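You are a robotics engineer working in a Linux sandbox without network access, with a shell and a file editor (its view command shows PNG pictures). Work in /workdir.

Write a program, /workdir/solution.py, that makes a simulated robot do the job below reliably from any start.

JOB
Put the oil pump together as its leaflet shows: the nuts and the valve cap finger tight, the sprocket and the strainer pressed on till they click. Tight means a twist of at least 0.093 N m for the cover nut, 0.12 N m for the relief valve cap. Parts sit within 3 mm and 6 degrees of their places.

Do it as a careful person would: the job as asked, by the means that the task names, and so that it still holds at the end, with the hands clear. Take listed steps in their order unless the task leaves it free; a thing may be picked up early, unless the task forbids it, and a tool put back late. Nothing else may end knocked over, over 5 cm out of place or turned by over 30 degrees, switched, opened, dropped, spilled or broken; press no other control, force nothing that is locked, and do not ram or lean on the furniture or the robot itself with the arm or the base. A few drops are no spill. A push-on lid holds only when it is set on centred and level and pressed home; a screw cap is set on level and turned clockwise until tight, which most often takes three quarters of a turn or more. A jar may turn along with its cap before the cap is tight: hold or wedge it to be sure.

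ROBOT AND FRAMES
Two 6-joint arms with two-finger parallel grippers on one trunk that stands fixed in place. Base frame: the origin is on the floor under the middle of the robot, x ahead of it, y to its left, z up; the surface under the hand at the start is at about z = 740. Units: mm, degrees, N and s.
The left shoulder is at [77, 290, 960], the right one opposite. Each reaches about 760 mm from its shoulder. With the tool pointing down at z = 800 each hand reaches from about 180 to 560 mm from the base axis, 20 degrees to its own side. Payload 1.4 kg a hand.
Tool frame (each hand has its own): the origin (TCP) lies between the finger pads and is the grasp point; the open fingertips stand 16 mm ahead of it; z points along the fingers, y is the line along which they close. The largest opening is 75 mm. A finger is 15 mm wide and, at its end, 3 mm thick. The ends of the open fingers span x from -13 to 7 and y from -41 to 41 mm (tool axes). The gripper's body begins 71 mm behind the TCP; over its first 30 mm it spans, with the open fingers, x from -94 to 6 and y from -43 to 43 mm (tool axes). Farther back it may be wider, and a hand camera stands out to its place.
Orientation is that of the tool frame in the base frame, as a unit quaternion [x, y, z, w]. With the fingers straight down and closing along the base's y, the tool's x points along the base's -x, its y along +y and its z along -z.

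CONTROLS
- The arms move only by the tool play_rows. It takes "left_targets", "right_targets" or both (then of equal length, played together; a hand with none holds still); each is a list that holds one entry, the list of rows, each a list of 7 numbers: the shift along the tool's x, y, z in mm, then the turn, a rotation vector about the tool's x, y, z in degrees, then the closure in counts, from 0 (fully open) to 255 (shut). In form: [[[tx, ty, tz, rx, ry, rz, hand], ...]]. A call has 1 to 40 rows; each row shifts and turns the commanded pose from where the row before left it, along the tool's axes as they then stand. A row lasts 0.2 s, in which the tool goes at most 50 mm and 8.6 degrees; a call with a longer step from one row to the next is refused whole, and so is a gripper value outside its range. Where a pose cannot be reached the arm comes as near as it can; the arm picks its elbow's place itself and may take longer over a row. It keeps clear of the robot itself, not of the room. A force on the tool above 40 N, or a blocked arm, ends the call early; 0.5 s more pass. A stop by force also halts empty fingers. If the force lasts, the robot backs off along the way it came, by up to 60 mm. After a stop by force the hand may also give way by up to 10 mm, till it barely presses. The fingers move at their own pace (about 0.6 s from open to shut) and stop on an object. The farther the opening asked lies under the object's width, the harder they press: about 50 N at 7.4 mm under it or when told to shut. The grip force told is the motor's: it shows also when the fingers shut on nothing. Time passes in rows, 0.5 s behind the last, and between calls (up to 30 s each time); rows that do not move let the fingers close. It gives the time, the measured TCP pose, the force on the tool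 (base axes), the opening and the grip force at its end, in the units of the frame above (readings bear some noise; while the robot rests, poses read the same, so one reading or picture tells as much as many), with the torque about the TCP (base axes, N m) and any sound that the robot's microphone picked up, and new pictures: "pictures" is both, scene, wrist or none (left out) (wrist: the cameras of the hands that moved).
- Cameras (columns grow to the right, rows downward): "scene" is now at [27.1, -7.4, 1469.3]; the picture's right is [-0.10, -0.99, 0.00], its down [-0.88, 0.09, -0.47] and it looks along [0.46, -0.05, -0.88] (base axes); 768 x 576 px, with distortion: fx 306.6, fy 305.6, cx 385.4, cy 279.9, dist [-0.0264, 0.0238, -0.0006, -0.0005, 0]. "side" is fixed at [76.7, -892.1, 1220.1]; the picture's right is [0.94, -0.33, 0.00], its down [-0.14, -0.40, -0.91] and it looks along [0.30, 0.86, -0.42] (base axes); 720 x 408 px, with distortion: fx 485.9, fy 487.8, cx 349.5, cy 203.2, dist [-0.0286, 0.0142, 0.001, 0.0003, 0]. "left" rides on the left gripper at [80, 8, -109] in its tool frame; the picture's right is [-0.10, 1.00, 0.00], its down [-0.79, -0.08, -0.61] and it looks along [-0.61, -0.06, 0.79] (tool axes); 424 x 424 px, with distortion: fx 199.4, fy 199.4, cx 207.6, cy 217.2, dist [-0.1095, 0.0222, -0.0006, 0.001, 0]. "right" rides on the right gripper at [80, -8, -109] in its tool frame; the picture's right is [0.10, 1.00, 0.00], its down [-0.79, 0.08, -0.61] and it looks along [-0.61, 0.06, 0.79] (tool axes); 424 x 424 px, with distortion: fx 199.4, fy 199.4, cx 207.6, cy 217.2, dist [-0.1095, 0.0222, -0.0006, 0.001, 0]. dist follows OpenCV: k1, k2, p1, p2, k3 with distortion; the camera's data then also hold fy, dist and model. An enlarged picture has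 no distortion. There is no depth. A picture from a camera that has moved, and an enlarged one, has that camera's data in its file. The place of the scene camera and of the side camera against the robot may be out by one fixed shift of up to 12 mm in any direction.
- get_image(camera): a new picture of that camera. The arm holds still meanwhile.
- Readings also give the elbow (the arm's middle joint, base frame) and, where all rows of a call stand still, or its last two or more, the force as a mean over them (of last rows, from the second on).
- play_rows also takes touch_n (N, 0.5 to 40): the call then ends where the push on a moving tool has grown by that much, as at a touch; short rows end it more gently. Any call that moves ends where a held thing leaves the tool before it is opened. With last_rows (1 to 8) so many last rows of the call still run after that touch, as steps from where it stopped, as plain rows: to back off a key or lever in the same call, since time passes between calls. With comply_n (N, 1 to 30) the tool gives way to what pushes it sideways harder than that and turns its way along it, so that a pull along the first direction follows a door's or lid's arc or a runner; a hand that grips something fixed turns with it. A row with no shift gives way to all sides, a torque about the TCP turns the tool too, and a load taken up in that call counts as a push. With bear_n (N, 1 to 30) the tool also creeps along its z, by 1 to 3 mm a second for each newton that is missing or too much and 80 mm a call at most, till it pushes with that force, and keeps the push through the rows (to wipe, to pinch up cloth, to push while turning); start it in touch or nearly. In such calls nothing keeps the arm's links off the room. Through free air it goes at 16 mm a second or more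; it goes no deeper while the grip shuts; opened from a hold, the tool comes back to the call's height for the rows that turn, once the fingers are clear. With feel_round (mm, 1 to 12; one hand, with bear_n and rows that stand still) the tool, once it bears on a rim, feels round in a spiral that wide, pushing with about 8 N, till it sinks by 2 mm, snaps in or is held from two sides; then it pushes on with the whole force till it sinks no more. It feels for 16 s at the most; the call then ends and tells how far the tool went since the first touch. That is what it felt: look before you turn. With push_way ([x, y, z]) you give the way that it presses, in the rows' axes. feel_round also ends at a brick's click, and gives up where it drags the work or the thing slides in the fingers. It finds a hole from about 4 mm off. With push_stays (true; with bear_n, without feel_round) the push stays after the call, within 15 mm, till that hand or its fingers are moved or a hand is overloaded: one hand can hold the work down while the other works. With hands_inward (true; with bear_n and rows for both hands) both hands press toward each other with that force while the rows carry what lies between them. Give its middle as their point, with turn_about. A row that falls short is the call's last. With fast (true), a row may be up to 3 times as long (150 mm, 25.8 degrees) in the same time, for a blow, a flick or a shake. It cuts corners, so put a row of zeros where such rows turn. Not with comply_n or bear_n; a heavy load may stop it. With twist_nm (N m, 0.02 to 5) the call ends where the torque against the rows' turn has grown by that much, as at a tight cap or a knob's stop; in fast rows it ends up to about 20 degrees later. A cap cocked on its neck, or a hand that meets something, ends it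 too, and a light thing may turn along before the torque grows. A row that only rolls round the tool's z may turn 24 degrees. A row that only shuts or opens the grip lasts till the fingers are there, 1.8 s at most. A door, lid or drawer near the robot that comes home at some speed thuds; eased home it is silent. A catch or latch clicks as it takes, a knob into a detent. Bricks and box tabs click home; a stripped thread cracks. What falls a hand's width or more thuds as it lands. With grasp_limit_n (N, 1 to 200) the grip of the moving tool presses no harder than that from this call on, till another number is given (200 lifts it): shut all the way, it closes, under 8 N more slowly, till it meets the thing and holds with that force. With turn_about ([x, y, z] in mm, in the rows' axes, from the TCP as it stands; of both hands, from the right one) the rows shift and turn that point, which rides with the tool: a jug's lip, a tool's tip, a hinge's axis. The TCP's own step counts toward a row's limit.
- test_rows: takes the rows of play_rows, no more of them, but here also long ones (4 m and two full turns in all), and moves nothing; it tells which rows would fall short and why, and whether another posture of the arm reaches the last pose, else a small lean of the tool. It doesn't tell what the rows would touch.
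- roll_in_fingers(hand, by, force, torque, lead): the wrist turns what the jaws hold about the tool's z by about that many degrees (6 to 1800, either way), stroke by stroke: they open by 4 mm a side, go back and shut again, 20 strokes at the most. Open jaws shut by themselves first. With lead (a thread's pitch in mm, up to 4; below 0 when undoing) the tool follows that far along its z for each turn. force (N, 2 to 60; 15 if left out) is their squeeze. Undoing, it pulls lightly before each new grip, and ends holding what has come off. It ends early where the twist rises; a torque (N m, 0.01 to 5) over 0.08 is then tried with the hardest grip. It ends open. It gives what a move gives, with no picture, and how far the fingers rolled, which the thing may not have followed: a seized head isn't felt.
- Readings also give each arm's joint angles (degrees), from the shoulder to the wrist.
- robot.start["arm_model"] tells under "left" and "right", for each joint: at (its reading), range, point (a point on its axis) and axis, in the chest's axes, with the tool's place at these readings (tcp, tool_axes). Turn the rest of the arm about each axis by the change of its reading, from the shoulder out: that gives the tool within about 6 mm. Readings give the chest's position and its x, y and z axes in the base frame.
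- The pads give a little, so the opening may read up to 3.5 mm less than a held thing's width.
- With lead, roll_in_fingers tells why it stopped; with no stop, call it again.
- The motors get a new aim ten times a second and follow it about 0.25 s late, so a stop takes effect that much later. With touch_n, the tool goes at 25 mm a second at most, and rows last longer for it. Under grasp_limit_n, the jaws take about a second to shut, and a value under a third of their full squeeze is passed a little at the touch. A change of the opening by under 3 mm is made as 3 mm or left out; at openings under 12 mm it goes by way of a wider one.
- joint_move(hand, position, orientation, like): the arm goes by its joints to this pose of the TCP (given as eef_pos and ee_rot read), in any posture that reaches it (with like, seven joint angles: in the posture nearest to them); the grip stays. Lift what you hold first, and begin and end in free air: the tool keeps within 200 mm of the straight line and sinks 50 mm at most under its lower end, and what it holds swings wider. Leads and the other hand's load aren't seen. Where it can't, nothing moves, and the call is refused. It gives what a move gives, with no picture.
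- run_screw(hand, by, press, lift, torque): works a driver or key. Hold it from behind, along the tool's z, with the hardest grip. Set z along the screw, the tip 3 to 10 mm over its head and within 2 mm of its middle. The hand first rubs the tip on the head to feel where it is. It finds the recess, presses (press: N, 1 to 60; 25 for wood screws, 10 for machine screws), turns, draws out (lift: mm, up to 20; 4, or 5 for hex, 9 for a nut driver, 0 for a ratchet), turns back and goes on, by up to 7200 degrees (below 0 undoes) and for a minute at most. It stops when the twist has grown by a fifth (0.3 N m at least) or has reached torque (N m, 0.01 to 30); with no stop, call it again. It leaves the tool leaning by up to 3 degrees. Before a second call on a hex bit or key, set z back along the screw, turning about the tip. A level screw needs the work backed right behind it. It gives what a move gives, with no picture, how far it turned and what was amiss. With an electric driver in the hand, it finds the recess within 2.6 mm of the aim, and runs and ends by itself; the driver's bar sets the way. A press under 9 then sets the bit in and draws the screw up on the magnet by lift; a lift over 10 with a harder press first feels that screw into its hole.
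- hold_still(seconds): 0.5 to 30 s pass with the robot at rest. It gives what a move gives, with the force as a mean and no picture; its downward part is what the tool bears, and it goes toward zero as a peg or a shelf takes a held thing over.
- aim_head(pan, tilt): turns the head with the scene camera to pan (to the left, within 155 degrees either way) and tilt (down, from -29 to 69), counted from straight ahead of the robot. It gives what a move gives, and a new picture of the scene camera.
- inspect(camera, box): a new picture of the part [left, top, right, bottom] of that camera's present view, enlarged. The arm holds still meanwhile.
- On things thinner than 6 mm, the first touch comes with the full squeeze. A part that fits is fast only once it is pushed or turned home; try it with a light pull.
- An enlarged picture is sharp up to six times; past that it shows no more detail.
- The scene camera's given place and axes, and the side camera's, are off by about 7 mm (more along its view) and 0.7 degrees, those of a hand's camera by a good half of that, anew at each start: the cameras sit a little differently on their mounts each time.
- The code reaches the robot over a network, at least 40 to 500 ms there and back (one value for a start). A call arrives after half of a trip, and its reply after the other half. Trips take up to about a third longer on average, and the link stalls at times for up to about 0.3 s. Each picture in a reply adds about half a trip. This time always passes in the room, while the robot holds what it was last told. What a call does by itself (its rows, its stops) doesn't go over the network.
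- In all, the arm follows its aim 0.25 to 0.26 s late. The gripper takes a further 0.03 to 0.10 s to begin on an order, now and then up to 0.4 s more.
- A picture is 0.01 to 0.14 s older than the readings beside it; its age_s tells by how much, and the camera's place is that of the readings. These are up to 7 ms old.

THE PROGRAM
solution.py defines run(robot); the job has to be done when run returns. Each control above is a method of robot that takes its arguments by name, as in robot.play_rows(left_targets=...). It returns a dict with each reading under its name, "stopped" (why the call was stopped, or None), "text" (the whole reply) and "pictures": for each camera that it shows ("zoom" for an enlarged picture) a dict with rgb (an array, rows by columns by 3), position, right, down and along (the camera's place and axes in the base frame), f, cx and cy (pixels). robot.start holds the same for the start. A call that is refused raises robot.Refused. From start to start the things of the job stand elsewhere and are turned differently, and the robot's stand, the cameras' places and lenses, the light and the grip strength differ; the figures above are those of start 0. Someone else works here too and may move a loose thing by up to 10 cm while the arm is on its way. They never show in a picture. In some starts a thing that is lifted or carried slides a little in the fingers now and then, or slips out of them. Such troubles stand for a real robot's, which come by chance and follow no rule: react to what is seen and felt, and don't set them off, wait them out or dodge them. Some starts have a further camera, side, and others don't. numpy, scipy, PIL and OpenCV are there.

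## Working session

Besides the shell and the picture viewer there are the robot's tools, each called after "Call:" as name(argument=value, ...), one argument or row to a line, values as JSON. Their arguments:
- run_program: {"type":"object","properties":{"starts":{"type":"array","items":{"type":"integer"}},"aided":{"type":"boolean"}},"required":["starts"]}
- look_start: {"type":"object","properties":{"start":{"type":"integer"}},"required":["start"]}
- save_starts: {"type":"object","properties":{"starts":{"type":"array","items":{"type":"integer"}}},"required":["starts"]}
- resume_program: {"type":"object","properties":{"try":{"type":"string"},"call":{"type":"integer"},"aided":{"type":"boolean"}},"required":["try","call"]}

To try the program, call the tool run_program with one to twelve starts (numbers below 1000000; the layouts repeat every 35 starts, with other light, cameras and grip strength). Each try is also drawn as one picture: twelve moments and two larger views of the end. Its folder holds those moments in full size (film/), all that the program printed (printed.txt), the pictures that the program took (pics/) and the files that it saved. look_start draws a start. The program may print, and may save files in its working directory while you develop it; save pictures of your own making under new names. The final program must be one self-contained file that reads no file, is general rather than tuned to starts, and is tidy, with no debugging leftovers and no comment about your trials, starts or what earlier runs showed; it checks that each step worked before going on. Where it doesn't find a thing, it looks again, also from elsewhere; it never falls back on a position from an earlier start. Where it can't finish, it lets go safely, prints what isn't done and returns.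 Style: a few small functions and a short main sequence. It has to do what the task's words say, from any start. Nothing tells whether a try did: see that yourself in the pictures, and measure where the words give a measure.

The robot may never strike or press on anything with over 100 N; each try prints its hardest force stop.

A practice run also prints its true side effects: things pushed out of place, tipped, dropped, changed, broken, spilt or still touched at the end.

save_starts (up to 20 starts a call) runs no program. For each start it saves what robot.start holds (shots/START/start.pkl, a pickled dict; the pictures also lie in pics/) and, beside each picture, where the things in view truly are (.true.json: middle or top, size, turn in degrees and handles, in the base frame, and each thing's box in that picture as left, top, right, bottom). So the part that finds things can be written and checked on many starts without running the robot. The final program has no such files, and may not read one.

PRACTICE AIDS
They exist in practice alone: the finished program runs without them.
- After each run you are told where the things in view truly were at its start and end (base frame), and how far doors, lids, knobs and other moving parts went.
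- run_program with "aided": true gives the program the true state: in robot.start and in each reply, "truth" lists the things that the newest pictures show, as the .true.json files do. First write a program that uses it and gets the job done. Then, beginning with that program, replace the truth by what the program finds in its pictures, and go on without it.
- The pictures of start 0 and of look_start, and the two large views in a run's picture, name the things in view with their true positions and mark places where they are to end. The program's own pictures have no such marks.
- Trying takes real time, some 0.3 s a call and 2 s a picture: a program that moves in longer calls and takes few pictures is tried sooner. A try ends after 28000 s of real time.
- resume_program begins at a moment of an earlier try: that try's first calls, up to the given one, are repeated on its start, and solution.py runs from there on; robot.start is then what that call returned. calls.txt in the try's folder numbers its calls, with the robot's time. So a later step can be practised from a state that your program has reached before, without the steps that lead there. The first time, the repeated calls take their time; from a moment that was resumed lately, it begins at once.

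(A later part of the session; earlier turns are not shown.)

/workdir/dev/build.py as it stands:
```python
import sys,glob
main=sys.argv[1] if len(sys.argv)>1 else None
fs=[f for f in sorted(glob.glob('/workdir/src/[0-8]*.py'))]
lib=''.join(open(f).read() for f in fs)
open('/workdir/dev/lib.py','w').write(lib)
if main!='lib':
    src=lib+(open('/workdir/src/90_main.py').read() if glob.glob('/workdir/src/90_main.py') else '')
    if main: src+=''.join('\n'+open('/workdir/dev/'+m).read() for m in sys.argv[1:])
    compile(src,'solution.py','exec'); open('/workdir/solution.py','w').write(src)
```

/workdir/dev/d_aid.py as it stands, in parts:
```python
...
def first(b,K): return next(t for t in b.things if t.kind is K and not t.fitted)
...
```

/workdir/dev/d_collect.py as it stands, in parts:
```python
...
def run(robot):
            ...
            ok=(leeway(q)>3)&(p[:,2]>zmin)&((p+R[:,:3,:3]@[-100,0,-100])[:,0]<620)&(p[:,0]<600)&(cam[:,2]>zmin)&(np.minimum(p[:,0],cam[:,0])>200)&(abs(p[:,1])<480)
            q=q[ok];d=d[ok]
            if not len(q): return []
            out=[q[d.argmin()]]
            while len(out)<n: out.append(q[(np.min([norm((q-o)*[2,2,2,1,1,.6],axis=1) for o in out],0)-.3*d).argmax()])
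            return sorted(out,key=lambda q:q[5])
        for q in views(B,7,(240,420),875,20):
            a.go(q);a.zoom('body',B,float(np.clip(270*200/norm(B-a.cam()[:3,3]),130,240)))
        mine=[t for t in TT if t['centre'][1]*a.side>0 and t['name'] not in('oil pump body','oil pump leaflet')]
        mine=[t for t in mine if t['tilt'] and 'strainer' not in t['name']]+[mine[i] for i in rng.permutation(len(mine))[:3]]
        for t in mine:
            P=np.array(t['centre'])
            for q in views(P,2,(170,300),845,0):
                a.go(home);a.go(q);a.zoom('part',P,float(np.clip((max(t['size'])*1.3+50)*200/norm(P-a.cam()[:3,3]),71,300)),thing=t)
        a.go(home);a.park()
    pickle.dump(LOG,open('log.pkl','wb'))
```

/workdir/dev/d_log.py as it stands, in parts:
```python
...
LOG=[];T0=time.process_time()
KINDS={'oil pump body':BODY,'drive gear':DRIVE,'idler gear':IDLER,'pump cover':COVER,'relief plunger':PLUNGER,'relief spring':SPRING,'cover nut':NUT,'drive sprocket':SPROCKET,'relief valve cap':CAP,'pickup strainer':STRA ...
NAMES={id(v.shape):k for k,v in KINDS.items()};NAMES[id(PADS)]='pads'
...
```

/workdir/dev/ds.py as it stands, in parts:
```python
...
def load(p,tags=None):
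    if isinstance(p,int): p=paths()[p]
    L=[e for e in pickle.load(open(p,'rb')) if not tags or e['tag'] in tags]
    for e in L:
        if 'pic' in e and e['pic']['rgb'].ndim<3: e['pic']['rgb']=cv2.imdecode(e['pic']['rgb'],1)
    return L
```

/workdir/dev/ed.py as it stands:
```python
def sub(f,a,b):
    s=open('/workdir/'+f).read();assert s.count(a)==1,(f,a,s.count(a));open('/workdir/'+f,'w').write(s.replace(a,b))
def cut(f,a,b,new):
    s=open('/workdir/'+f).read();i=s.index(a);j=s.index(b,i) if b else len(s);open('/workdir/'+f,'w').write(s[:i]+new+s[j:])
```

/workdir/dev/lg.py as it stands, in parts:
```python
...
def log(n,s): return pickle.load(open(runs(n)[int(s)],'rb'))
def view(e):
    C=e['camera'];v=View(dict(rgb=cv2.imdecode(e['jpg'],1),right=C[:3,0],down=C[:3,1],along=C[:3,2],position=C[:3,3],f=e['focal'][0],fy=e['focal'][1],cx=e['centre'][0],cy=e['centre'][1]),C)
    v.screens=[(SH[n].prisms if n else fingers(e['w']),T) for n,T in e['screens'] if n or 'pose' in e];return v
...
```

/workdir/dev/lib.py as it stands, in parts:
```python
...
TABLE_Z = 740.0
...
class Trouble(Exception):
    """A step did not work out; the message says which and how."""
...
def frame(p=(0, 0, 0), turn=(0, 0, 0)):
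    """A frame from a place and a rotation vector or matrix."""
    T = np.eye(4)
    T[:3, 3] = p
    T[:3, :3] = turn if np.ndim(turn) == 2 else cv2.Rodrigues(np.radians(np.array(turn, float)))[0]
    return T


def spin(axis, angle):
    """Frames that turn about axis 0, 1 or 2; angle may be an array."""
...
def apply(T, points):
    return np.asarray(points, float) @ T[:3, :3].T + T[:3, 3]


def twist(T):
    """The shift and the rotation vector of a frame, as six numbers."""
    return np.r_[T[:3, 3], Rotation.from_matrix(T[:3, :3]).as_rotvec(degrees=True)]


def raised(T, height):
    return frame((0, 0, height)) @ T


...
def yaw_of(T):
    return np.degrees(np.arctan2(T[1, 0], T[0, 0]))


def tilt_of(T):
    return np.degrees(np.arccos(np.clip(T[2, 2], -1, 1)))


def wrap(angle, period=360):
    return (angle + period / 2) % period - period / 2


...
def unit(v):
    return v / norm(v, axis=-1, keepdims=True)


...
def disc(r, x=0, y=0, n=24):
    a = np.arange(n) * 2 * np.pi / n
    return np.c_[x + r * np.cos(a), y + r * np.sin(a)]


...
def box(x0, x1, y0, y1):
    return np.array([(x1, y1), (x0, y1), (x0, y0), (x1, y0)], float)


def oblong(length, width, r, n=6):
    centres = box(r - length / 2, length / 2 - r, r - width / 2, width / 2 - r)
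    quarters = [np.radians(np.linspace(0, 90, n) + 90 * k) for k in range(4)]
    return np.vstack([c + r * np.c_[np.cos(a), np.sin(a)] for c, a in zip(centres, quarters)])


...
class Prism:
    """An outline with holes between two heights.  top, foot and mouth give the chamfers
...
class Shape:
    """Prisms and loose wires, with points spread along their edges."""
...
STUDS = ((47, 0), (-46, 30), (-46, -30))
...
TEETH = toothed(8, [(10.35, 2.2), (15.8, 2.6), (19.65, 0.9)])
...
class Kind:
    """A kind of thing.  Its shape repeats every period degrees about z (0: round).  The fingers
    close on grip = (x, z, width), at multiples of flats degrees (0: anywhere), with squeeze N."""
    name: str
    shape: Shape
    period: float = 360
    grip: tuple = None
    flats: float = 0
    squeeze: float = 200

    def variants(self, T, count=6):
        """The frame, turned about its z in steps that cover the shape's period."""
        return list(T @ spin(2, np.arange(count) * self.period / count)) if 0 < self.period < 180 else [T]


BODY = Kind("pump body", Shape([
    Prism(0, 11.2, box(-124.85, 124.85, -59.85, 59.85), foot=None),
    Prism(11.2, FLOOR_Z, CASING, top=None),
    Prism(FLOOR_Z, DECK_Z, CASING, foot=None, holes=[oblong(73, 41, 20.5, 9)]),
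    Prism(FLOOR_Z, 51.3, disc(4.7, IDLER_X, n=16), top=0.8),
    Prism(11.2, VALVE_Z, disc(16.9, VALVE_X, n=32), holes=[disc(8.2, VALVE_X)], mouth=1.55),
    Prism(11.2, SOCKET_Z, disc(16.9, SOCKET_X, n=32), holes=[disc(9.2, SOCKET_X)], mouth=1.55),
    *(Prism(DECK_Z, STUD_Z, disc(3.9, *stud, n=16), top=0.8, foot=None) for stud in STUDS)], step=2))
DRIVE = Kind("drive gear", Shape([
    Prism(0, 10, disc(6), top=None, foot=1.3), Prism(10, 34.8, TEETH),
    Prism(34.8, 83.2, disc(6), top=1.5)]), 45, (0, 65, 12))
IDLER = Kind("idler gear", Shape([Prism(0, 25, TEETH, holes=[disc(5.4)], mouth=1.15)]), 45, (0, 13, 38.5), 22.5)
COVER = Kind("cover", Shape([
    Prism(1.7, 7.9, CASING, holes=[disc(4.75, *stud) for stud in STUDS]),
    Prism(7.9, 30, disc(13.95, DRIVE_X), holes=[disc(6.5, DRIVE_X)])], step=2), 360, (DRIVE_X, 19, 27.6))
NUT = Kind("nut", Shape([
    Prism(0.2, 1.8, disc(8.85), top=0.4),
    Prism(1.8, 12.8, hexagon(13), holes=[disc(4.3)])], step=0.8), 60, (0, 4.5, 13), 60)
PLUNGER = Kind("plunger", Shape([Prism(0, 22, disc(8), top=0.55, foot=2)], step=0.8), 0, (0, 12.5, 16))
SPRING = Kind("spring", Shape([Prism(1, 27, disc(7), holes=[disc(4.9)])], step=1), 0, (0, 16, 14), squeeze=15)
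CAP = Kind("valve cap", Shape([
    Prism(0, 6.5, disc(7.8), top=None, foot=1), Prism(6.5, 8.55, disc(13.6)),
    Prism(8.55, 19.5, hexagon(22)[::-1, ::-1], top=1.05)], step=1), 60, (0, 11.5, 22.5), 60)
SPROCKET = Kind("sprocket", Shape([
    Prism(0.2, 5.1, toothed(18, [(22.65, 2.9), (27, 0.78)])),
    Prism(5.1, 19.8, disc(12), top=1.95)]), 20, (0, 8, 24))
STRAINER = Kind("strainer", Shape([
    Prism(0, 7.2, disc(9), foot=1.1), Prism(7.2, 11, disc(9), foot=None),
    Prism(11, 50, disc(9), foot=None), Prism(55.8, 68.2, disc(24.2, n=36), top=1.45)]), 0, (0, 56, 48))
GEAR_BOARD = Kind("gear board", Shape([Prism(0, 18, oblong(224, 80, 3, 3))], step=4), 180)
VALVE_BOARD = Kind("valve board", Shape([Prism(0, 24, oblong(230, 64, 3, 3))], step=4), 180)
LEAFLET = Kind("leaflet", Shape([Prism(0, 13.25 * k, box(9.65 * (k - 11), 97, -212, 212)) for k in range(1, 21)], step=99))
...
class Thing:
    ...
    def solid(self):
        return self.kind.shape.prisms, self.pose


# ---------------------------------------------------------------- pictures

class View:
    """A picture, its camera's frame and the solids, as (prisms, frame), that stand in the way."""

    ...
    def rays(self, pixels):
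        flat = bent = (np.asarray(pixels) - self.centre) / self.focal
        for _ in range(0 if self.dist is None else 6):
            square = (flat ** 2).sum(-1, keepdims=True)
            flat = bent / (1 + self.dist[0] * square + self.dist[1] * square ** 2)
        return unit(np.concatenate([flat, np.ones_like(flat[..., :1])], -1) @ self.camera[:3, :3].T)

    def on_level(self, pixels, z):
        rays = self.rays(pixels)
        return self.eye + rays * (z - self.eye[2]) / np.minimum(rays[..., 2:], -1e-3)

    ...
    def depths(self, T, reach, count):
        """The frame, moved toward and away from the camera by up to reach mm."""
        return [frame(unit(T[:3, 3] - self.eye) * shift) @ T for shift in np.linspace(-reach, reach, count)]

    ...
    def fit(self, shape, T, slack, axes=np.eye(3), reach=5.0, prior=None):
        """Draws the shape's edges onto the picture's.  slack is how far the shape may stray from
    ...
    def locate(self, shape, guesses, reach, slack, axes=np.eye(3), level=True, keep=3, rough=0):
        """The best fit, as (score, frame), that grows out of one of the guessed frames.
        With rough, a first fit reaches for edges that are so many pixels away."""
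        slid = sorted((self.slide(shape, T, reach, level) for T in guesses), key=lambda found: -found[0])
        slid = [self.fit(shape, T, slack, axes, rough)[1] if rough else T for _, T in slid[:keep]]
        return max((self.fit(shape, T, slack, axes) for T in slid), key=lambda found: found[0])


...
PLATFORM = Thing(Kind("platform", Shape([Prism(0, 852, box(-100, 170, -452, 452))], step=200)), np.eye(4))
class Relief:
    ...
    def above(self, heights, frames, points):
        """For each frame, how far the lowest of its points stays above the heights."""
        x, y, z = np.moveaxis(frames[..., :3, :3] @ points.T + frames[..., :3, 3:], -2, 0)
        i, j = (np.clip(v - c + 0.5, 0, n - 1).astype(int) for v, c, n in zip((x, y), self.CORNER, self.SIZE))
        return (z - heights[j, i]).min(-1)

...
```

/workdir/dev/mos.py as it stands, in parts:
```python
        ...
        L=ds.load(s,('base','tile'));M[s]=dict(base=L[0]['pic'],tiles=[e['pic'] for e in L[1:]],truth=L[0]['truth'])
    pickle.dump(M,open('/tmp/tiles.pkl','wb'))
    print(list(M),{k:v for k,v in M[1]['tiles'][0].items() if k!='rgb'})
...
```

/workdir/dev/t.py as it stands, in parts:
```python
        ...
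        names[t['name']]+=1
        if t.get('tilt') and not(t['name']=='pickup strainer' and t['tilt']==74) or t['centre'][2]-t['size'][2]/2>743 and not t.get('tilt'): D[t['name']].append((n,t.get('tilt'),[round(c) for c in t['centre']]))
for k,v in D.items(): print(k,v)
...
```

View /workdir/dev/v.png

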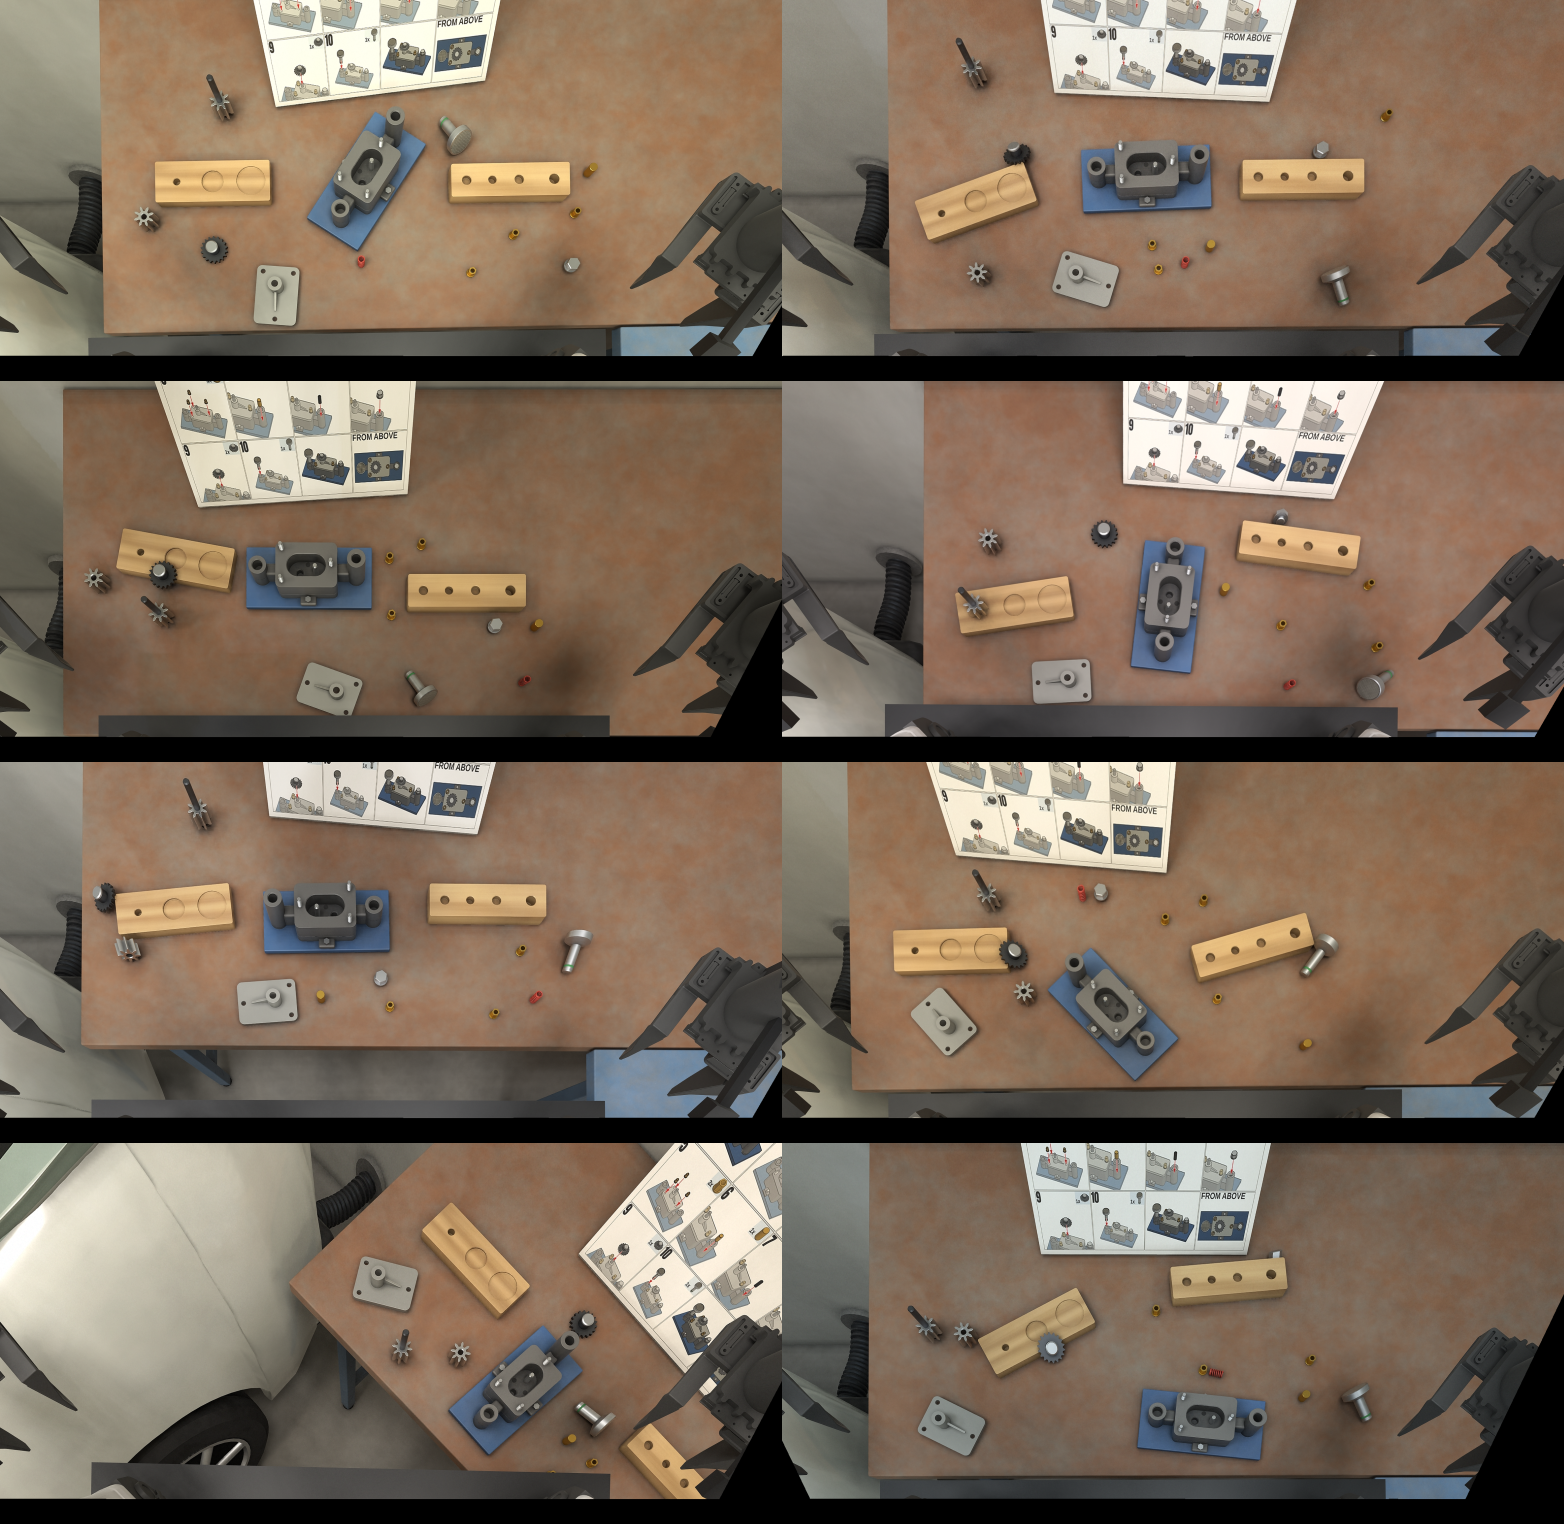

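```bash
cd /workdir/dev; export OPENBLAS_NUM_THREADS=1; python3 - <<'E'
from ed import *
sub('src/25_parts.py','''    close on grip = (x, z, width), at multiples of flats degrees (0: anywhere), with squeeze N."""
    name: str
    shape: Shape
    period: float = 360
    grip: tuple = None
    flats: float = 0
    squeeze: float = 200
''','''    close on grip = (x, z, width), at multiples of flats degrees (0: anywhere), with squeeze N.
    Left to itself it comes to rest at one of the tilts."""
    name: str
    shape: Shape
    period: float = 360
    grip: tuple = None
    flats: float = 0
    squeeze: float = 200
    colour: str = "grey"
    tilts: tuple = (0,)
''')
sub('src/25_parts.py','''        return list(T @ spin(2, np.arange(count) * self.period / count)) if 0 < self.period < 180 else [T]
''','''        return list(T @ spin(2, np.arange(count) * self.period / count)) if 0 < self.period < 180 else [T]

    def stances(self, tilt):
        """Its frames when it rests on the table at a tilt, facing every way."""
        T = spin(1, tilt)
        T = raised(T, TABLE_Z - (apply(T, self.shape.points)[:, 2].min() if tilt else 0))
        if tilt % 180 or self.period >= 180:
            return list(spin(2, np.arange(0, 360, 15)) @ T)
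        return self.variants(T)
''')
sub('src/25_parts.py','''for stud in STUDS)], step=2))''','''for stud in STUDS)], step=2), colour="blue")''')
sub('src/25_parts.py','''45, (0, 65, 12))''','''45, (0, 65, 12), tilts=(0, 90, 108))''')
sub('src/25_parts.py','''IDLER = Kind("idler gear", Shape([Prism(0, 25, TEETH, holes=[disc(5.4)], mouth=1.15)]), 45, (0, 13, 38.5), 22.5)''','''IDLER = Kind("idler gear", Shape([
    Prism(0, 25, TEETH, holes=[disc(5.4)], mouth=1.15)]), 45, (0, 13, 38.5), 22.5, tilts=(0, 90))''')
sub('src/25_parts.py','''60, (0, 4.5, 13), 60)''','''60, (0, 4.5, 13), 60, colour="brass", tilts=(0, 97, 180))''')
sub('src/25_parts.py','''PLUNGER = Kind("plunger", Shape([Prism(0, 22, disc(8), top=0.55, foot=2)], step=0.8), 0, (0, 12.5, 16))''','''PLUNGER = Kind("plunger", Shape([
    Prism(0, 22, disc(8), top=0.55, foot=2)], step=0.8), 0, (0, 12.5, 16), colour="brass", tilts=(0, 90, 180))''')
sub('src/25_parts.py','''SPRING = Kind("spring", Shape([Prism(1, 27, disc(7), holes=[disc(4.9)])], step=1), 0, (0, 16, 14), squeeze=15)''','''SPRING = Kind("spring", Shape([
    Prism(1, 27, disc(7), holes=[disc(4.9)])], step=1), 0, (0, 16, 14), squeeze=15, colour="red", tilts=(0, 90))''')
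sub('src/25_parts.py','''60, (0, 11.5, 22.5), 60)''','''60, (0, 11.5, 22.5), 60, tilts=(0, 46, 104, 180))''')
sub('src/25_parts.py','''20, (0, 8, 24))''','''20, (0, 8, 24), tilts=(0, 22, 36, 135, 180))''')
sub('src/25_parts.py','''0, (0, 56, 48))''','''0, (0, 56, 48), tilts=(0, 74, 180))''')
sub('src/25_parts.py','''oblong(224, 80, 3, 3))], step=4), 180)''','''oblong(224, 80, 3, 3))], step=4), 180, colour="wood")''')
sub('src/25_parts.py','''oblong(230, 64, 3, 3))], step=4), 180)''','''oblong(230, 64, 3, 3))], step=4), 180, colour="wood")''')
E
cat > /workdir/src/55_find.py <<'E'


# ---------------------------------------------------------------- finding things

def overview(tiles):
    """Pieces enlarged views of the scene camera together to one picture, as seen from above."""
    eye, scale = tiles[0].eye, 1.5
    picture = dict(position=eye, right=(0, -1, 0), down=(-1, 0, 0), along=(0, 0, -1), f=scale * (eye[2] - TABLE_Z),
                   cx=scale * (720 - eye[1]), cy=scale * (860 - eye[0]), rgb=np.zeros((1155, 2370, 3), np.uint8))
    blank, total, weights = View(picture), 0, 1e-6
    for tile in tiles:
        corners = np.float32(box(0, 1, 0, 1) * tile.extent)
        warp = cv2.getPerspectiveTransform(corners, np.float32(blank.pixels(eye + tile.rays(corners) * 1000)))
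        weight = np.minimum.outer(*(np.bartlett(n) * n for n in tile.extent[::-1])).astype(np.float32) ** 2
        weight = cv2.warpPerspective(weight, warp, blank.extent)[..., None]
        total += weight * cv2.warpPerspective(tile.rgb, warp, blank.extent, None, cv2.INTER_CUBIC, cv2.BORDER_REPLICATE)
        weights += weight
    return View({**picture, "rgb": (total / weights).round().astype(np.uint8)})


def colours(view):
    """Masks of the materials that a view shows.  The table's own colour sets the white balance."""
    levels = cv2.blur(view.rgb, (3, 3))
    red, green, blue = np.log(levels + np.float32(4)).transpose(2, 0, 1)
    u, v = red - green, green - blue
    warm = (u > 0.12) & (v < u + 0.05)
    if warm.mean() > 0.05:
        u, v = u + 0.205 - np.median(u[warm]), v + 0.14 - np.median(v[warm])
    yellow = v - 0.14 - 0.6 * (u - 0.205)
    masks = dict(table=(abs(yellow) < 0.065) & (u > 0.09) & (u < 0.38), wood=(yellow > 0.075) & (v < 0.5) & (u > 0.09),
                 brass=v >= 0.5, red=(u > 0.42) & (v < 0.5), blue=u + v < -0.25, grey=(u < 0.09) & (v < 0.5))
    masks["white"] = masks["grey"] & (green > np.median(green[masks["table"] | warm]) + 0.5)
    return masks


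def covered(view, solids, margin=0):
    """The mask of the pixels that solids cover, widened by a margin in pixels."""
    mask = np.zeros(view.extent[::-1], np.uint8)
    for prisms, T in solids:
        for prism in prisms:
            corners = view.pixels(apply(T, [(*p, z) for p in prism.outline for z in (prism.z0, prism.z1)]))
            hull = cv2.convexHull(corners.clip(-9999, 9999).round().astype(np.int32))
            cv2.fillConvexPoly(mask, hull, 1)
            if margin >= 1:
                cv2.polylines(mask, [hull], True, 1, 2 * int(margin))
    return mask > 0


def patches(mask, least):
    """The pixels of each patch of the mask that has at least so many, the largest first."""
    mask = cv2.morphologyEx(mask.astype(np.uint8), cv2.MORPH_OPEN, np.ones((3, 3)))
    count, labels, stats, _ = cv2.connectedComponentsWithStats(cv2.morphologyEx(mask, cv2.MORPH_CLOSE, np.ones((5, 5))))
    return [np.argwhere(labels == k)[:, ::-1] for k in 1 + np.argsort(-stats[1:, 4]) if stats[k, 4] >= least]


def filled(view, pixels):
    """The mask of the pixels' convex hull."""
    mask = np.zeros(view.extent[::-1], np.uint8)
    return cv2.fillConvexPoly(mask, cv2.convexHull(pixels.astype(np.int32)), 1) > 0


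def lying_over(view, pixels, z):
    """Two opposite frames on the table that lie along the rectangle which the pixels outline at a height."""
    corners = cv2.boxPoints(cv2.minAreaRect(np.float32(view.on_level(pixels, TABLE_Z + z)[:, :2])))
    long = max(corners[1] - corners[0], corners[2] - corners[1], key=norm)
    return frame((*corners.mean(0), TABLE_Z)) @ spin(2, np.degrees(np.arctan2(long[1], long[0])) + np.array([0, 180]))


def find_body(view, base, loose):
    """The body, from the mask of its blue base.  If loose, its height and tilt are fitted too."""
    slack = (15, 15, 15, 1.5, 1.5, 8) if loose else (15, 15, 0.01, 0.01, 0.01, 8)
    for pixels in patches(base, 4000)[:3]:
        guesses = [T for guess in lying_over(view, pixels, 8) for T in view.depths(guess, 15 * loose, 1 + 2 * loose)]
        score, pose = view.locate(BODY.shape, guesses, 20, slack, keep=6, rough=10)
        if score > 0.4:
            return pose
    raise Trouble("the pump body is not found")


def find_boards(view, wood):
    """The two boards, from the mask of wood."""
    found = []
    for pixels in patches(wood, 6000)[:3]:
        guess, back = lying_over(view, pixels, 15)
        fits = [(*view.locate(kind.shape, [guess], 25, (15, 15, 0.01, 0.01, 0.01, 8), rough=10), kind)
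                for kind in (GEAR_BOARD, VALVE_BOARD)]
        score, pose, kind = max(fits, key=lambda fit: fit[0])
        found.append(Thing(kind, pose))
    return found


def find_leaflet(view, white):
    """The leaflet, from the mask of its paper: it stands on the edge that faces the camera."""
    for pixels in patches(white, 20000)[:1]:
        corners = cv2.approxPolyDP(cv2.convexHull(np.float32(view.on_level(pixels, TABLE_Z)[:, :2])), 8, True)[:, 0]
        sides = np.roll(corners, -1, 0) - corners
        inward = sides[:, ::-1] * (-1, 1)
        k = np.argmax((inward * unit(corners + sides / 2 - view.eye[:2])).sum(1))
        near, far = sorted((corners[k], corners[k] + sides[k]), key=lambda corner: abs(corner[1]))
        middle = near + 210 * unit(far - near) + 97 * unit(inward[k])
        return [Thing(LEAFLET, frame((*middle, TABLE_Z), (0, 0, np.degrees(np.arctan2(inward[k, 1], inward[k, 0])))))]
    return []


def likeness(view, kind, pose, mask, hidden):
    """How well a part at a pose fills the mask of its colour, and no more than that: 1 at best."""
    solid = [(kind.shape.prisms, pose)]
    inside, around = covered(view, solid), covered(view, solid, 5 * view.scale(pose[:3, 3]))
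    around &= ~covered(view, solid, 1.5 * view.scale(pose[:3, 3])) & ~hidden
    return (mask[inside & ~hidden].sum() / max(inside.sum(), 1)) - mask[around].sum() / max(around.sum(), 1)


def recognise(view, kind, pixel, reach, mask, boards):
    """How a part that shows about a pixel most likely rests, on the table or on a board: (score, pose)."""
    shape, best = kind.shape, (-1, None)
    under = [board for board in boards if near_board(board, view.on_level(pixel, TABLE_Z + 20), shape.size / 2)]
    for tilt, height in product(kind.tilts, [0] + [board.kind.shape.prisms[0].z1 for board in under]):
        guesses = [raised(T, height) for T in kind.stances(tilt)]
        guesses = [frame(view.on_level(pixel, middle[2]) - middle) @ T for T in guesses for middle in [apply(T, shape.middle)]]
        lean = 3 if tilt % 180 else 0.1
        score, pose = view.locate(shape, guesses, reach, (15, 15, 0.5, lean, lean, 15), keep=2)
        score += likeness(view, kind, pose, mask, np.zeros_like(mask))
        best = max(best, (score, pose), key=lambda found: found[0])
    return best


def near_board(board, point, margin):
    return (abs(apply(inv(board.pose), point)[:2]) < board.kind.shape.prisms[0].outline.max(0) + margin).all()
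E
python3 build.py lib; cat > sv1.py <<'E'
from lib import *
import pickle,time,sys
np.set_printoptions(precision=1,suppress=True,linewidth=200)
M=pickle.load(open('/tmp/tiles.pkl','rb'));ims=[]
for s,m in M.items():
    t=time.time();v=overview([View(p) for p in m['tiles']]);C=colours(v)
    area=filled(v,patches(C['table'],5000)[0])&~covered(v,[PLATFORM.solid],25)
    T=find_body(v,C['blue']&area,True);tr={t['name']:t for t in m['truth']};b=tr['oil pump body']
    out=f"{s} body {apply(T,(0,0,36))-b['centre']} {twist(T@spin(2,-yaw_of(T)))[3:5]} yaw {wrap(yaw_of(T)-b['yaw']):.0f}"
    lev=frame((*T[:2,3],TABLE_Z),(0,0,yaw_of(T)));v.camera=lev@inv(T)@v.camera
    W=frame((*b['centre'][:2],740),(0,0,yaw_of(T)+wrap(b['yaw']-yaw_of(T),180)))@inv(lev)
    for x in find_boards(v,C['wood']&area): out+=f" | {x.kind.name[0]} {apply(W,x.middle)[:2]-tr[x.kind.name]['centre'][:2]}"
    for x in find_leaflet(v,C['white']&area): L=tr['oil pump leaflet'];out+=f" | L {apply(W,x.pose[:3,3])[:2]-L['centre'][:2]} {wrap(yaw_of(x.pose)-L['yaw']-90):.0f}"
    print(out,'%.1fs'%(time.time()-t))
    im=np.zeros_like(v.rgb)
    for k,c in dict(table=(90,50,40),wood=(220,190,130),brass=(255,200,0),red=(255,0,0),grey=(150,150,150),blue=(0,0,255),white=(255,255,255)).items(): im[C[k]]=c
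    im[~area]//=3;ims.append(cv2.resize(im,None,fx=.33,fy=.33,interpolation=cv2.INTER_AREA))
cv2.imwrite('v.png',np.vstack([np.hstack(ims[i:i+2]) for i in (0,4,8,12)])[...,::-1])
E
python3 sv1.py
```

```text
Traceback (most recent call last):
  File "/workdir/dev/sv1.py", line 13, in <module>
    for x in find_leaflet(v,C['white']&area): L=tr['oil pump leaflet'];out+=f" | L {apply(W,x.pose[:3,3])[:2]-L['centre'][:2]} {wrap(yaw_of(x.pose)-L['yaw']-90):.0f}"
                                                ~~^^^^^^^^^^^^^^^^^^^^
KeyError: 'oil pump leaflet'
```

```bash
cd /workdir/dev; export OPENBLAS_NUM_THREADS=1; sed -i "s/L=tr\['oil pump leaflet'\]/L=tr.get('oil pump leaflet',dict(centre=[0,0],yaw=-90))/; s/tr\[x.kind.name\]\['centre'\]/tr.get(x.kind.name,dict(centre=[0,0]))['centre']/" sv1.py; python3 sv1.py
```

```text
2 body [  5.5 -13.1  -6.4] [0.  0.2] yaw -1 | g [-3.3 -0.3] | v [ 2.1 -0.9] | L [768.3  30.5] -2 2.5sTraceback (most recent call last):
  File "/workdir/dev/sv1.py", line 8, in <module>
    T=find_body(v,C['blue']&area,True);tr={t['name']:t for t in m['truth']};b=tr['oil pump body']
  File "/workdir/dev/lib.py", line 892, in find_body
    raise Trouble("the pump body is not found")
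lib.Trouble: the pump body is not found
```

```bash
cd /workdir/dev; export OPENBLAS_NUM_THREADS=1; python3 - <<'E'
from lib import *
import pickle
M=pickle.load(open('/tmp/tiles.pkl','rb'));ims=[];print(list(M))
for s in list(M)[:8]:
    m=M[s];v=overview([View(p) for p in m['tiles']]);C=colours(v)
    area=filled(v,patches(C['table'],5000)[0])&~covered(v,[PLATFORM.solid],25)
    im=np.zeros_like(v.rgb)
    for k,c in dict(table=(90,50,40),wood=(220,190,130),brass=(255,200,0),red=(255,0,0),grey=(150,150,150),blue=(0,0,255),white=(255,255,255)).items(): im[C[k]]=c
    im[~area]//=3;ims.append(cv2.resize(im,None,fx=.33,fy=.33,interpolation=cv2.INTER_AREA))
cv2.imwrite('v.png',np.vstack([np.hstack(ims[i:i+2]) for i in (0,2,4,6)])[...,::-1])
E
```

```text
[2, 26, 0, 1, 10, 11, 12, 13, 16, 28, 31, 6, 8, 9]
```

View /workdir/dev/v.png

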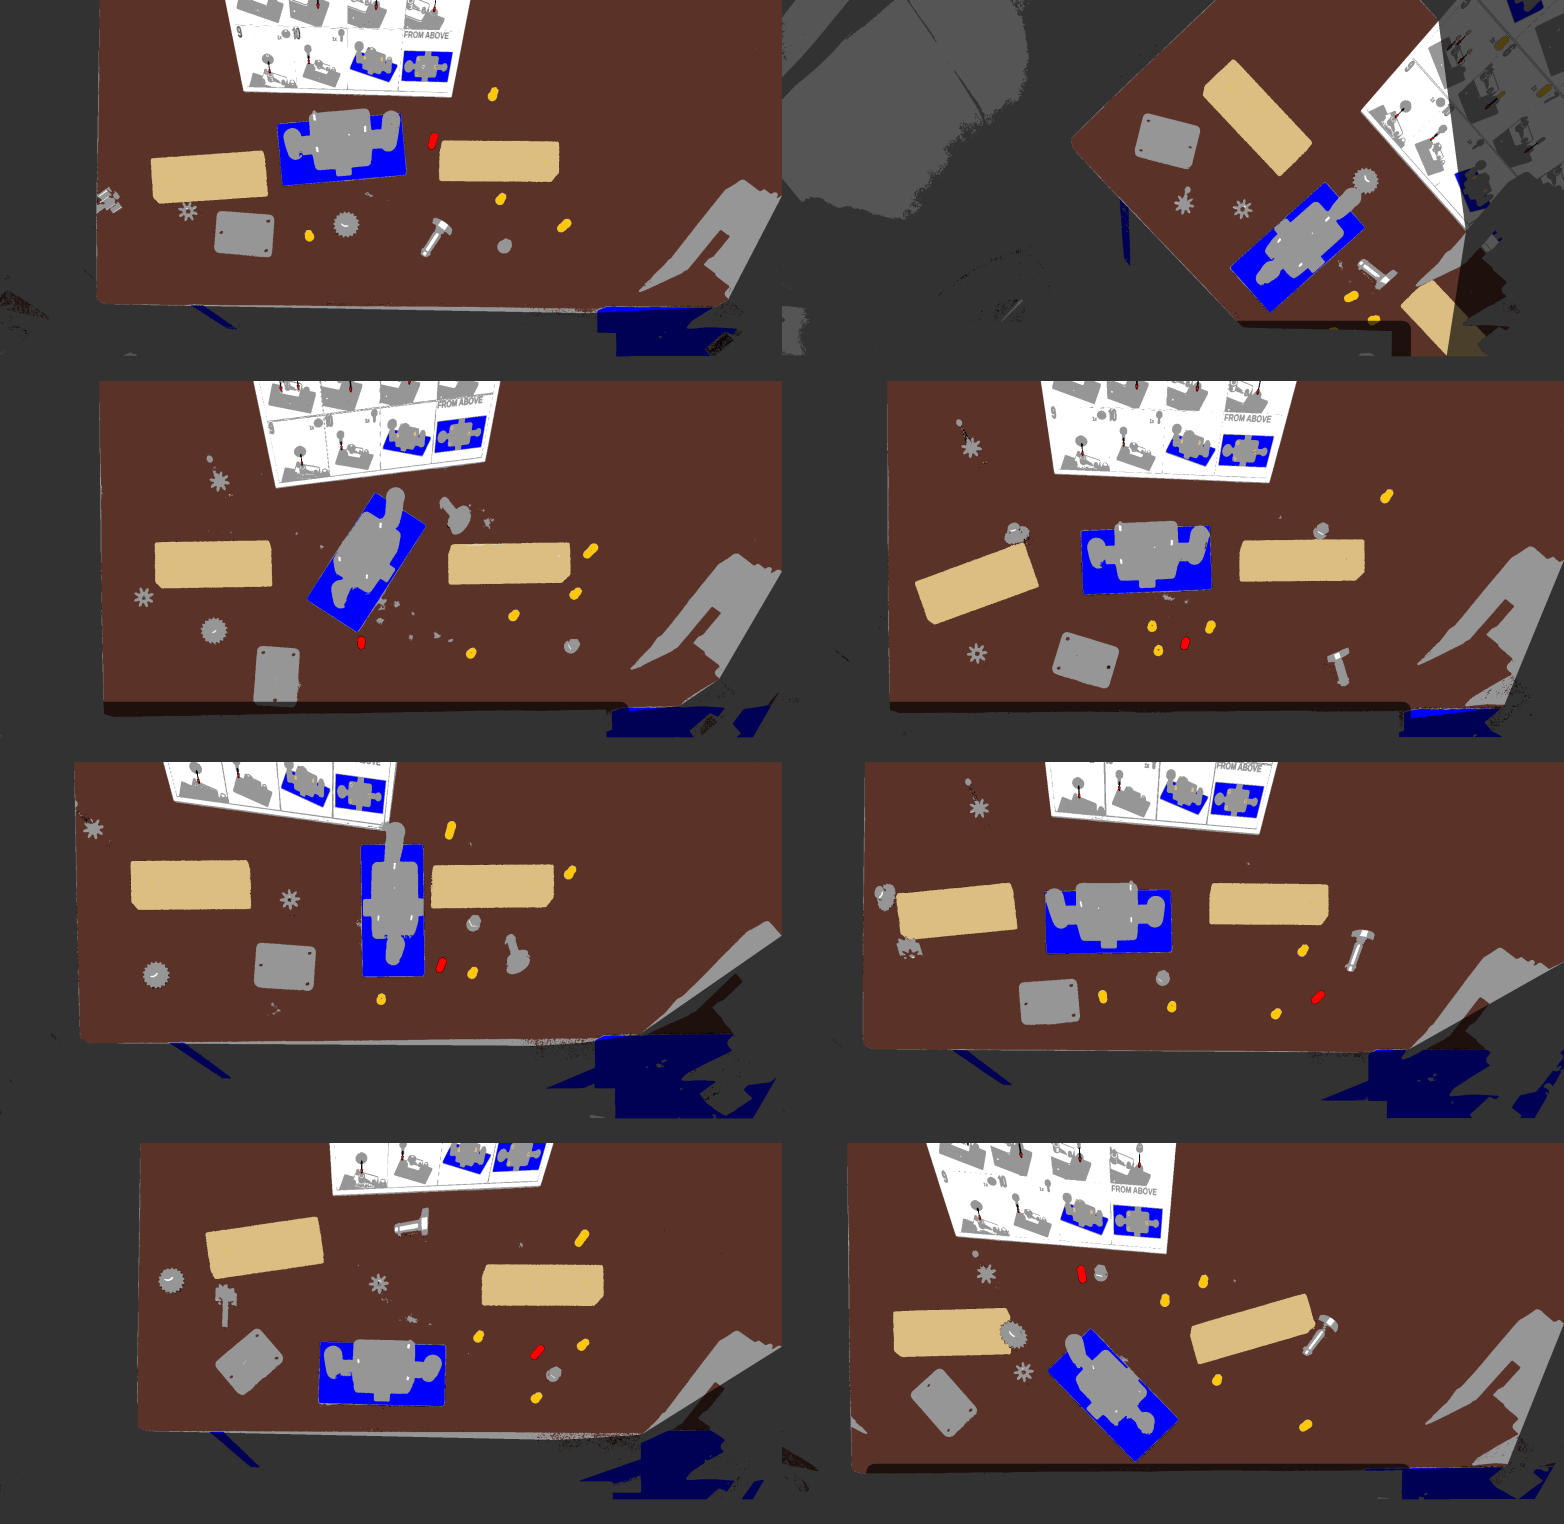

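```bash
cd /workdir/dev; export OPENBLAS_NUM_THREADS=1; python3 - <<'E'
from ed import *
cut('src/55_find.py','def patches','def filled','''def patches(mask, least, gap=5):
    """The pixels of each patch of the mask that has at least so many, the largest first.  Gaps are bridged."""
    mask = cv2.morphologyEx(mask.astype(np.uint8), cv2.MORPH_OPEN, np.ones((3, 3)))
    _, labels, stats, _ = cv2.connectedComponentsWithStats(cv2.morphologyEx(mask, cv2.MORPH_CLOSE, np.ones((gap, gap))))
    return [np.argwhere(labels[y:y + h, x:x + w] == k)[:, ::-1] + (x, y)
            for k in 1 + np.argsort(-stats[1:, 4]) for x, y, w, h, count in [stats[k]] if count >= least]


''')
sub('src/55_find.py','patches(base, 4000)[:3]','patches(base, 6000, 45)[:3]')
cut('src/55_find.py','def likeness',None,'''def likeness(view, kind, pose, hidden):
    """How well a part at a pose fills a patch of its colour, and no more than that: 1 at best."""
    inside, rim, around = (covered(view, [(kind.shape.prisms, pose)], margin * view.scale(pose[:3, 3])) for margin in (0, 1.5, 5))
    mask = view.colours[kind.colour] & ~hidden
    return np.count_nonzero(mask & inside) / (np.count_nonzero(inside) + 1) \\
        - np.count_nonzero(mask & around & ~rim) / (np.count_nonzero(around & ~rim) + 1)


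def supports(view, pixel, things, margin):
    """The heights of the table and of the broad tops on which a part that shows at a pixel may rest."""
    tops = [(apply(inv(thing.pose), view.on_level(pixel, thing.pose[2, 3] + prism.z1 + 10))[:2], thing.pose[2, 3], prism)
            for thing in things if thing.kind is not LEAFLET
            for prism in thing.kind.shape.prisms if prism.top is not None and np.ptp(prism.outline, axis=0).min() > 60]
    return [TABLE_Z] + [z + prism.z1 for point, z, prism in tops if (abs(point) < prism.outline.max(0) + margin).all()]


def recognise(view, kind, pixel, reach, others, hidden):
    """How a part of a kind that shows within reach mm of a pixel most likely rests: (score, pose)."""
    shape, found = kind.shape, []
    for tilt, height in product(kind.tilts, supports(view, pixel, others, 0)):
        guesses = [frame(view.on_level(pixel, middle[2] + height - TABLE_Z) - middle) @ T
                   for T in kind.stances(tilt) for middle in [apply(T, shape.middle)]]
        lean = 3 if tilt % 180 else 0.1
        score, pose = view.locate(shape, guesses, reach, (15, 15, 0.5, lean, lean, 15), keep=2)
        found.append((score + likeness(view, kind, pose, hidden), pose))
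    return max(found, key=lambda found: found[0])


def find_parts(view, wanted, known, area):
    """Looks for the wanted kinds in an area of the view, the clearest first.  Returns the things found."""
    wanted, found, tried = list(wanted), [], {}
    while wanted:
        hidden = ~area | covered(view, [thing.lookalike for thing in known + found], 3)
        offers = []
        for colour in {kind.colour for kind in wanted}:
            for pixels in patches(view.colours[colour] & ~hidden, 60):
                scale = view.scale(view.on_level(pixels[0], TABLE_Z))
                extent = 2 * cv2.minEnclosingCircle(np.float32(pixels))[1] / scale
                for kind in {kind for kind in wanted if kind.colour == colour and 0.35 < extent / kind.shape.size < 4}:
                    key = kind, len(pixels), *pixels[0]
                    if key not in tried:
                        reach = 6 + abs(extent - kind.shape.size) / 2
                        tried[key] = recognise(view, kind, pixels.mean(0), reach, known, hidden)
                    offers.append((*tried[key], kind))
        score, pose, kind = max(offers, key=lambda offer: offer[0], default=(0, None, None))
        if score < 0.8:
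            break
        found.append(Thing(kind, pose));found[-1].score=score;found[-1].rival=sorted([(round(o[0],2),o[2].name) for o in tried.items() and [(*v,k[0]) for k,v in tried.items()] if (o[2] is kind)!=(norm(o[1][:2,3]-pose[:2,3])<40)])[-1:]
        wanted.remove(kind)
    return found
''')
sub('src/55_find.py','''def colours(view):''','''def colours(view):''')
sub('src/25_parts.py','''        return self.kind.shape.prisms, self.pose
''','''        return self.kind.shape.prisms, self.pose

    @property
    def lookalike(self):
        """As much of its solid as has the colours of the parts."""
        return self.kind.shape.prisms[self.kind.colour in ("blue", "wood"):], self.pose
''')
E
python3 build.py lib; cat > sv1.py <<'E'
from lib import *
import pickle,time,sys
np.set_printoptions(precision=1,suppress=True,linewidth=200)
KINDS={'oil pump body':BODY,'drive gear':DRIVE,'idler gear':IDLER,'pump cover':COVER,'relief plunger':PLUNGER,'relief spring':SPRING,'cover nut':NUT,'drive sprocket':SPROCKET,'relief valve cap':CAP,'pickup strainer':STRAINER,'gear board':GEAR_BOARD,'valve board':VALVE_BOARD}
M=pickle.load(open('/tmp/tiles.pkl','rb'));ims=[]
for s in map(int,sys.argv[1:]):
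    m=M[s];t=time.time();v=overview([View(p) for p in m['tiles']]);C=v.colours=colours(v)
    area=filled(v,patches(C['table'],5000)[0])&~covered(v,[PLATFORM.solid],15)
    known=find_leaflet(v,C['white']&area)
    area&=~covered(v,[x.solid for x in known])
    T=find_body(v,C['blue']&area,True);tr={t['name']:t for t in m['truth']};b=tr['oil pump body']
    out=f"{s} body {apply(T,(0,0,36))-b['centre']} yaw {wrap(yaw_of(T)-b['yaw']):.0f}"
    lev=frame((*T[:2,3],TABLE_Z),(0,0,yaw_of(T)));v.camera=lev@inv(T)@v.camera
    W=frame((*b['centre'][:2],740),(0,0,yaw_of(T)+wrap(b['yaw']-yaw_of(T),180)))@inv(lev)
    known+=[Thing(BODY,lev)]+find_boards(v,C['wood']&area);v.screens=[x.solid for x in known if x.kind is not LEAFLET]+[PLATFORM.solid]
    F=find_parts(v,[DRIVE,IDLER,COVER,NUT,NUT,NUT,PLUNGER,SPRING,CAP,SPROCKET,STRAINER],known,area)
    print(out,'found',len(F),'%.1fs'%(time.time()-t))
    for x in known[1:]+F:
        c=[t for t in m['truth'] if KINDS.get(t['name']) is x.kind];P=apply(W@x.pose,(0,0,x.kind.shape.middle[2]))
        t=min(c,key=lambda t:norm(P-t['centre']),default=dict(centre=[0,0,0],tilt=0));e=P-t['centre'];sc=getattr(x,'score',9);rv=getattr(x,'rival',[])
        if norm(e)>6 or abs(tilt_of(x.pose)-t['tilt'])>6 or sc<1.1 or rv and rv[0][0]>sc-.2 and x.kind is not NUT: print('    ',x.kind.name,'%.2f'%sc,e,'tilt %.0f/%d'%(tilt_of(x.pose),t['tilt']),rv)
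E
python3 sv1.py 2 26 0 1 10 11 12 >s1.txt 2>&1 & python3 sv1.py 13 16 28 31 6 8 9 > s2.txt 2>&1; wait; cat s1.txt s2.txt
```

```text
2 body [  5.5 -13.1  -6.4] yaw -1 found 11 23.7s
     idler gear 1.02 [-3.1 -0.4 -0.5] tilt 0/0 [(np.float64(0.81), 'idler gear')]
     drive gear 0.89 [-7.6 -3.   3. ] tilt 107/108 [(np.float64(0.81), 'idler gear')]
Traceback (most recent call last):
  File "/workdir/dev/sv1.py", line 11, in <module>
    T=find_body(v,C['blue']&area,True);tr={t['name']:t for t in m['truth']};b=tr['oil pump body']
  File "/workdir/dev/lib.py", line 898, in find_body
    raise Trouble("the pump body is not found")
lib.Trouble: the pump body is not found
13 body [ 5.2 -8.1  2.4] yaw 0 found 11 35.3s
     valve cap 1.49 [-0.2  1.5  0.8] tilt 0/0 [(np.float64(1.74), 'spring')]
     idler gear 1.02 [-0.9  0.8 -0.5] tilt 0/0 [(np.float64(0.9), 'idler gear')]
     drive gear 0.98 [-1.3  2.1 -0.5] tilt 0/0 [(np.float64(0.9), 'idler gear')]
16 body [4.4 8.4 5.9] yaw 1 found 11 22.4s
     valve board 9.00 [ 626.4 -371.3  752. ] tilt 0/0 []
     drive gear 1.09 [ 0.6 -0.1 -0.5] tilt 0/0 [(np.float64(1.0), 'idler gear')]
     idler gear 1.00 [ 0.2 -1.1 -0.5] tilt 0/0 [(np.float64(1.0), 'idler gear')]
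28 body [ 7.6 12.4 -2.6] yaw 1 found 11 23.3s
     drive gear 1.02 [ 1.8  0.8 -0.5] tilt 0/0 [(np.float64(0.96), 'idler gear')]
     idler gear 1.00 [ 1.4  0.7 -0.5] tilt 0/0 [(np.float64(0.96), 'idler gear')]
     strainer 0.98 [ 50.5 -37.8 -16.3] tilt 72/0 [(np.float64(0.77), 'strainer')]
31 body [ -5.    7.  -12.1] yaw 0 found 10 24.2s
     drive gear 1.10 [ 0.8  1.4 -0.5] tilt 0/0 [(np.float64(0.99), 'idler gear')]
     spring 1.10 [ 1.1  7.  -0. ] tilt 93/90 [(np.float64(1.69), 'nut')]
     idler gear 1.03 [ 0.5  1.2 -0.5] tilt 0/0 [(np.float64(0.99), 'idler gear')]
6 body [-2.1  4.6 -0.3] yaw -0 found 11 24.6s
     sprocket 1.46 [  0.2   2.2 -18. ] tilt 180/0 [(np.float64(0.72), 'idler gear')]
     drive gear 1.08 [-1.5  0.2 -0.5] tilt 0/0 [(np.float64(0.98), 'idler gear')]
     idler gear 1.05 [-1.8  0.6 -0.5] tilt 0/0 [(np.float64(0.98), 'idler gear')]
8 body [-7.1 -1.6 11. ] yaw 0 found 11 22.9s
     drive gear 1.11 [ 1.3  1.1 -0.5] tilt 0/0 [(np.float64(1.0), 'idler gear')]
     idler gear 1.04 [ 0.6  0.5 -0.5] tilt 0/0 [(np.float64(1.0), 'idler gear')]
Traceback (most recent call last):
  File "/workdir/dev/sv1.py", line 11, in <module>
    T=find_body(v,C['blue']&area,True);tr={t['name']:t for t in m['truth']};b=tr['oil pump body']
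  File "/workdir/dev/lib.py", line 898, in find_body
    raise Trouble("the pump body is not found")
lib.Trouble: the pump body is not found
```

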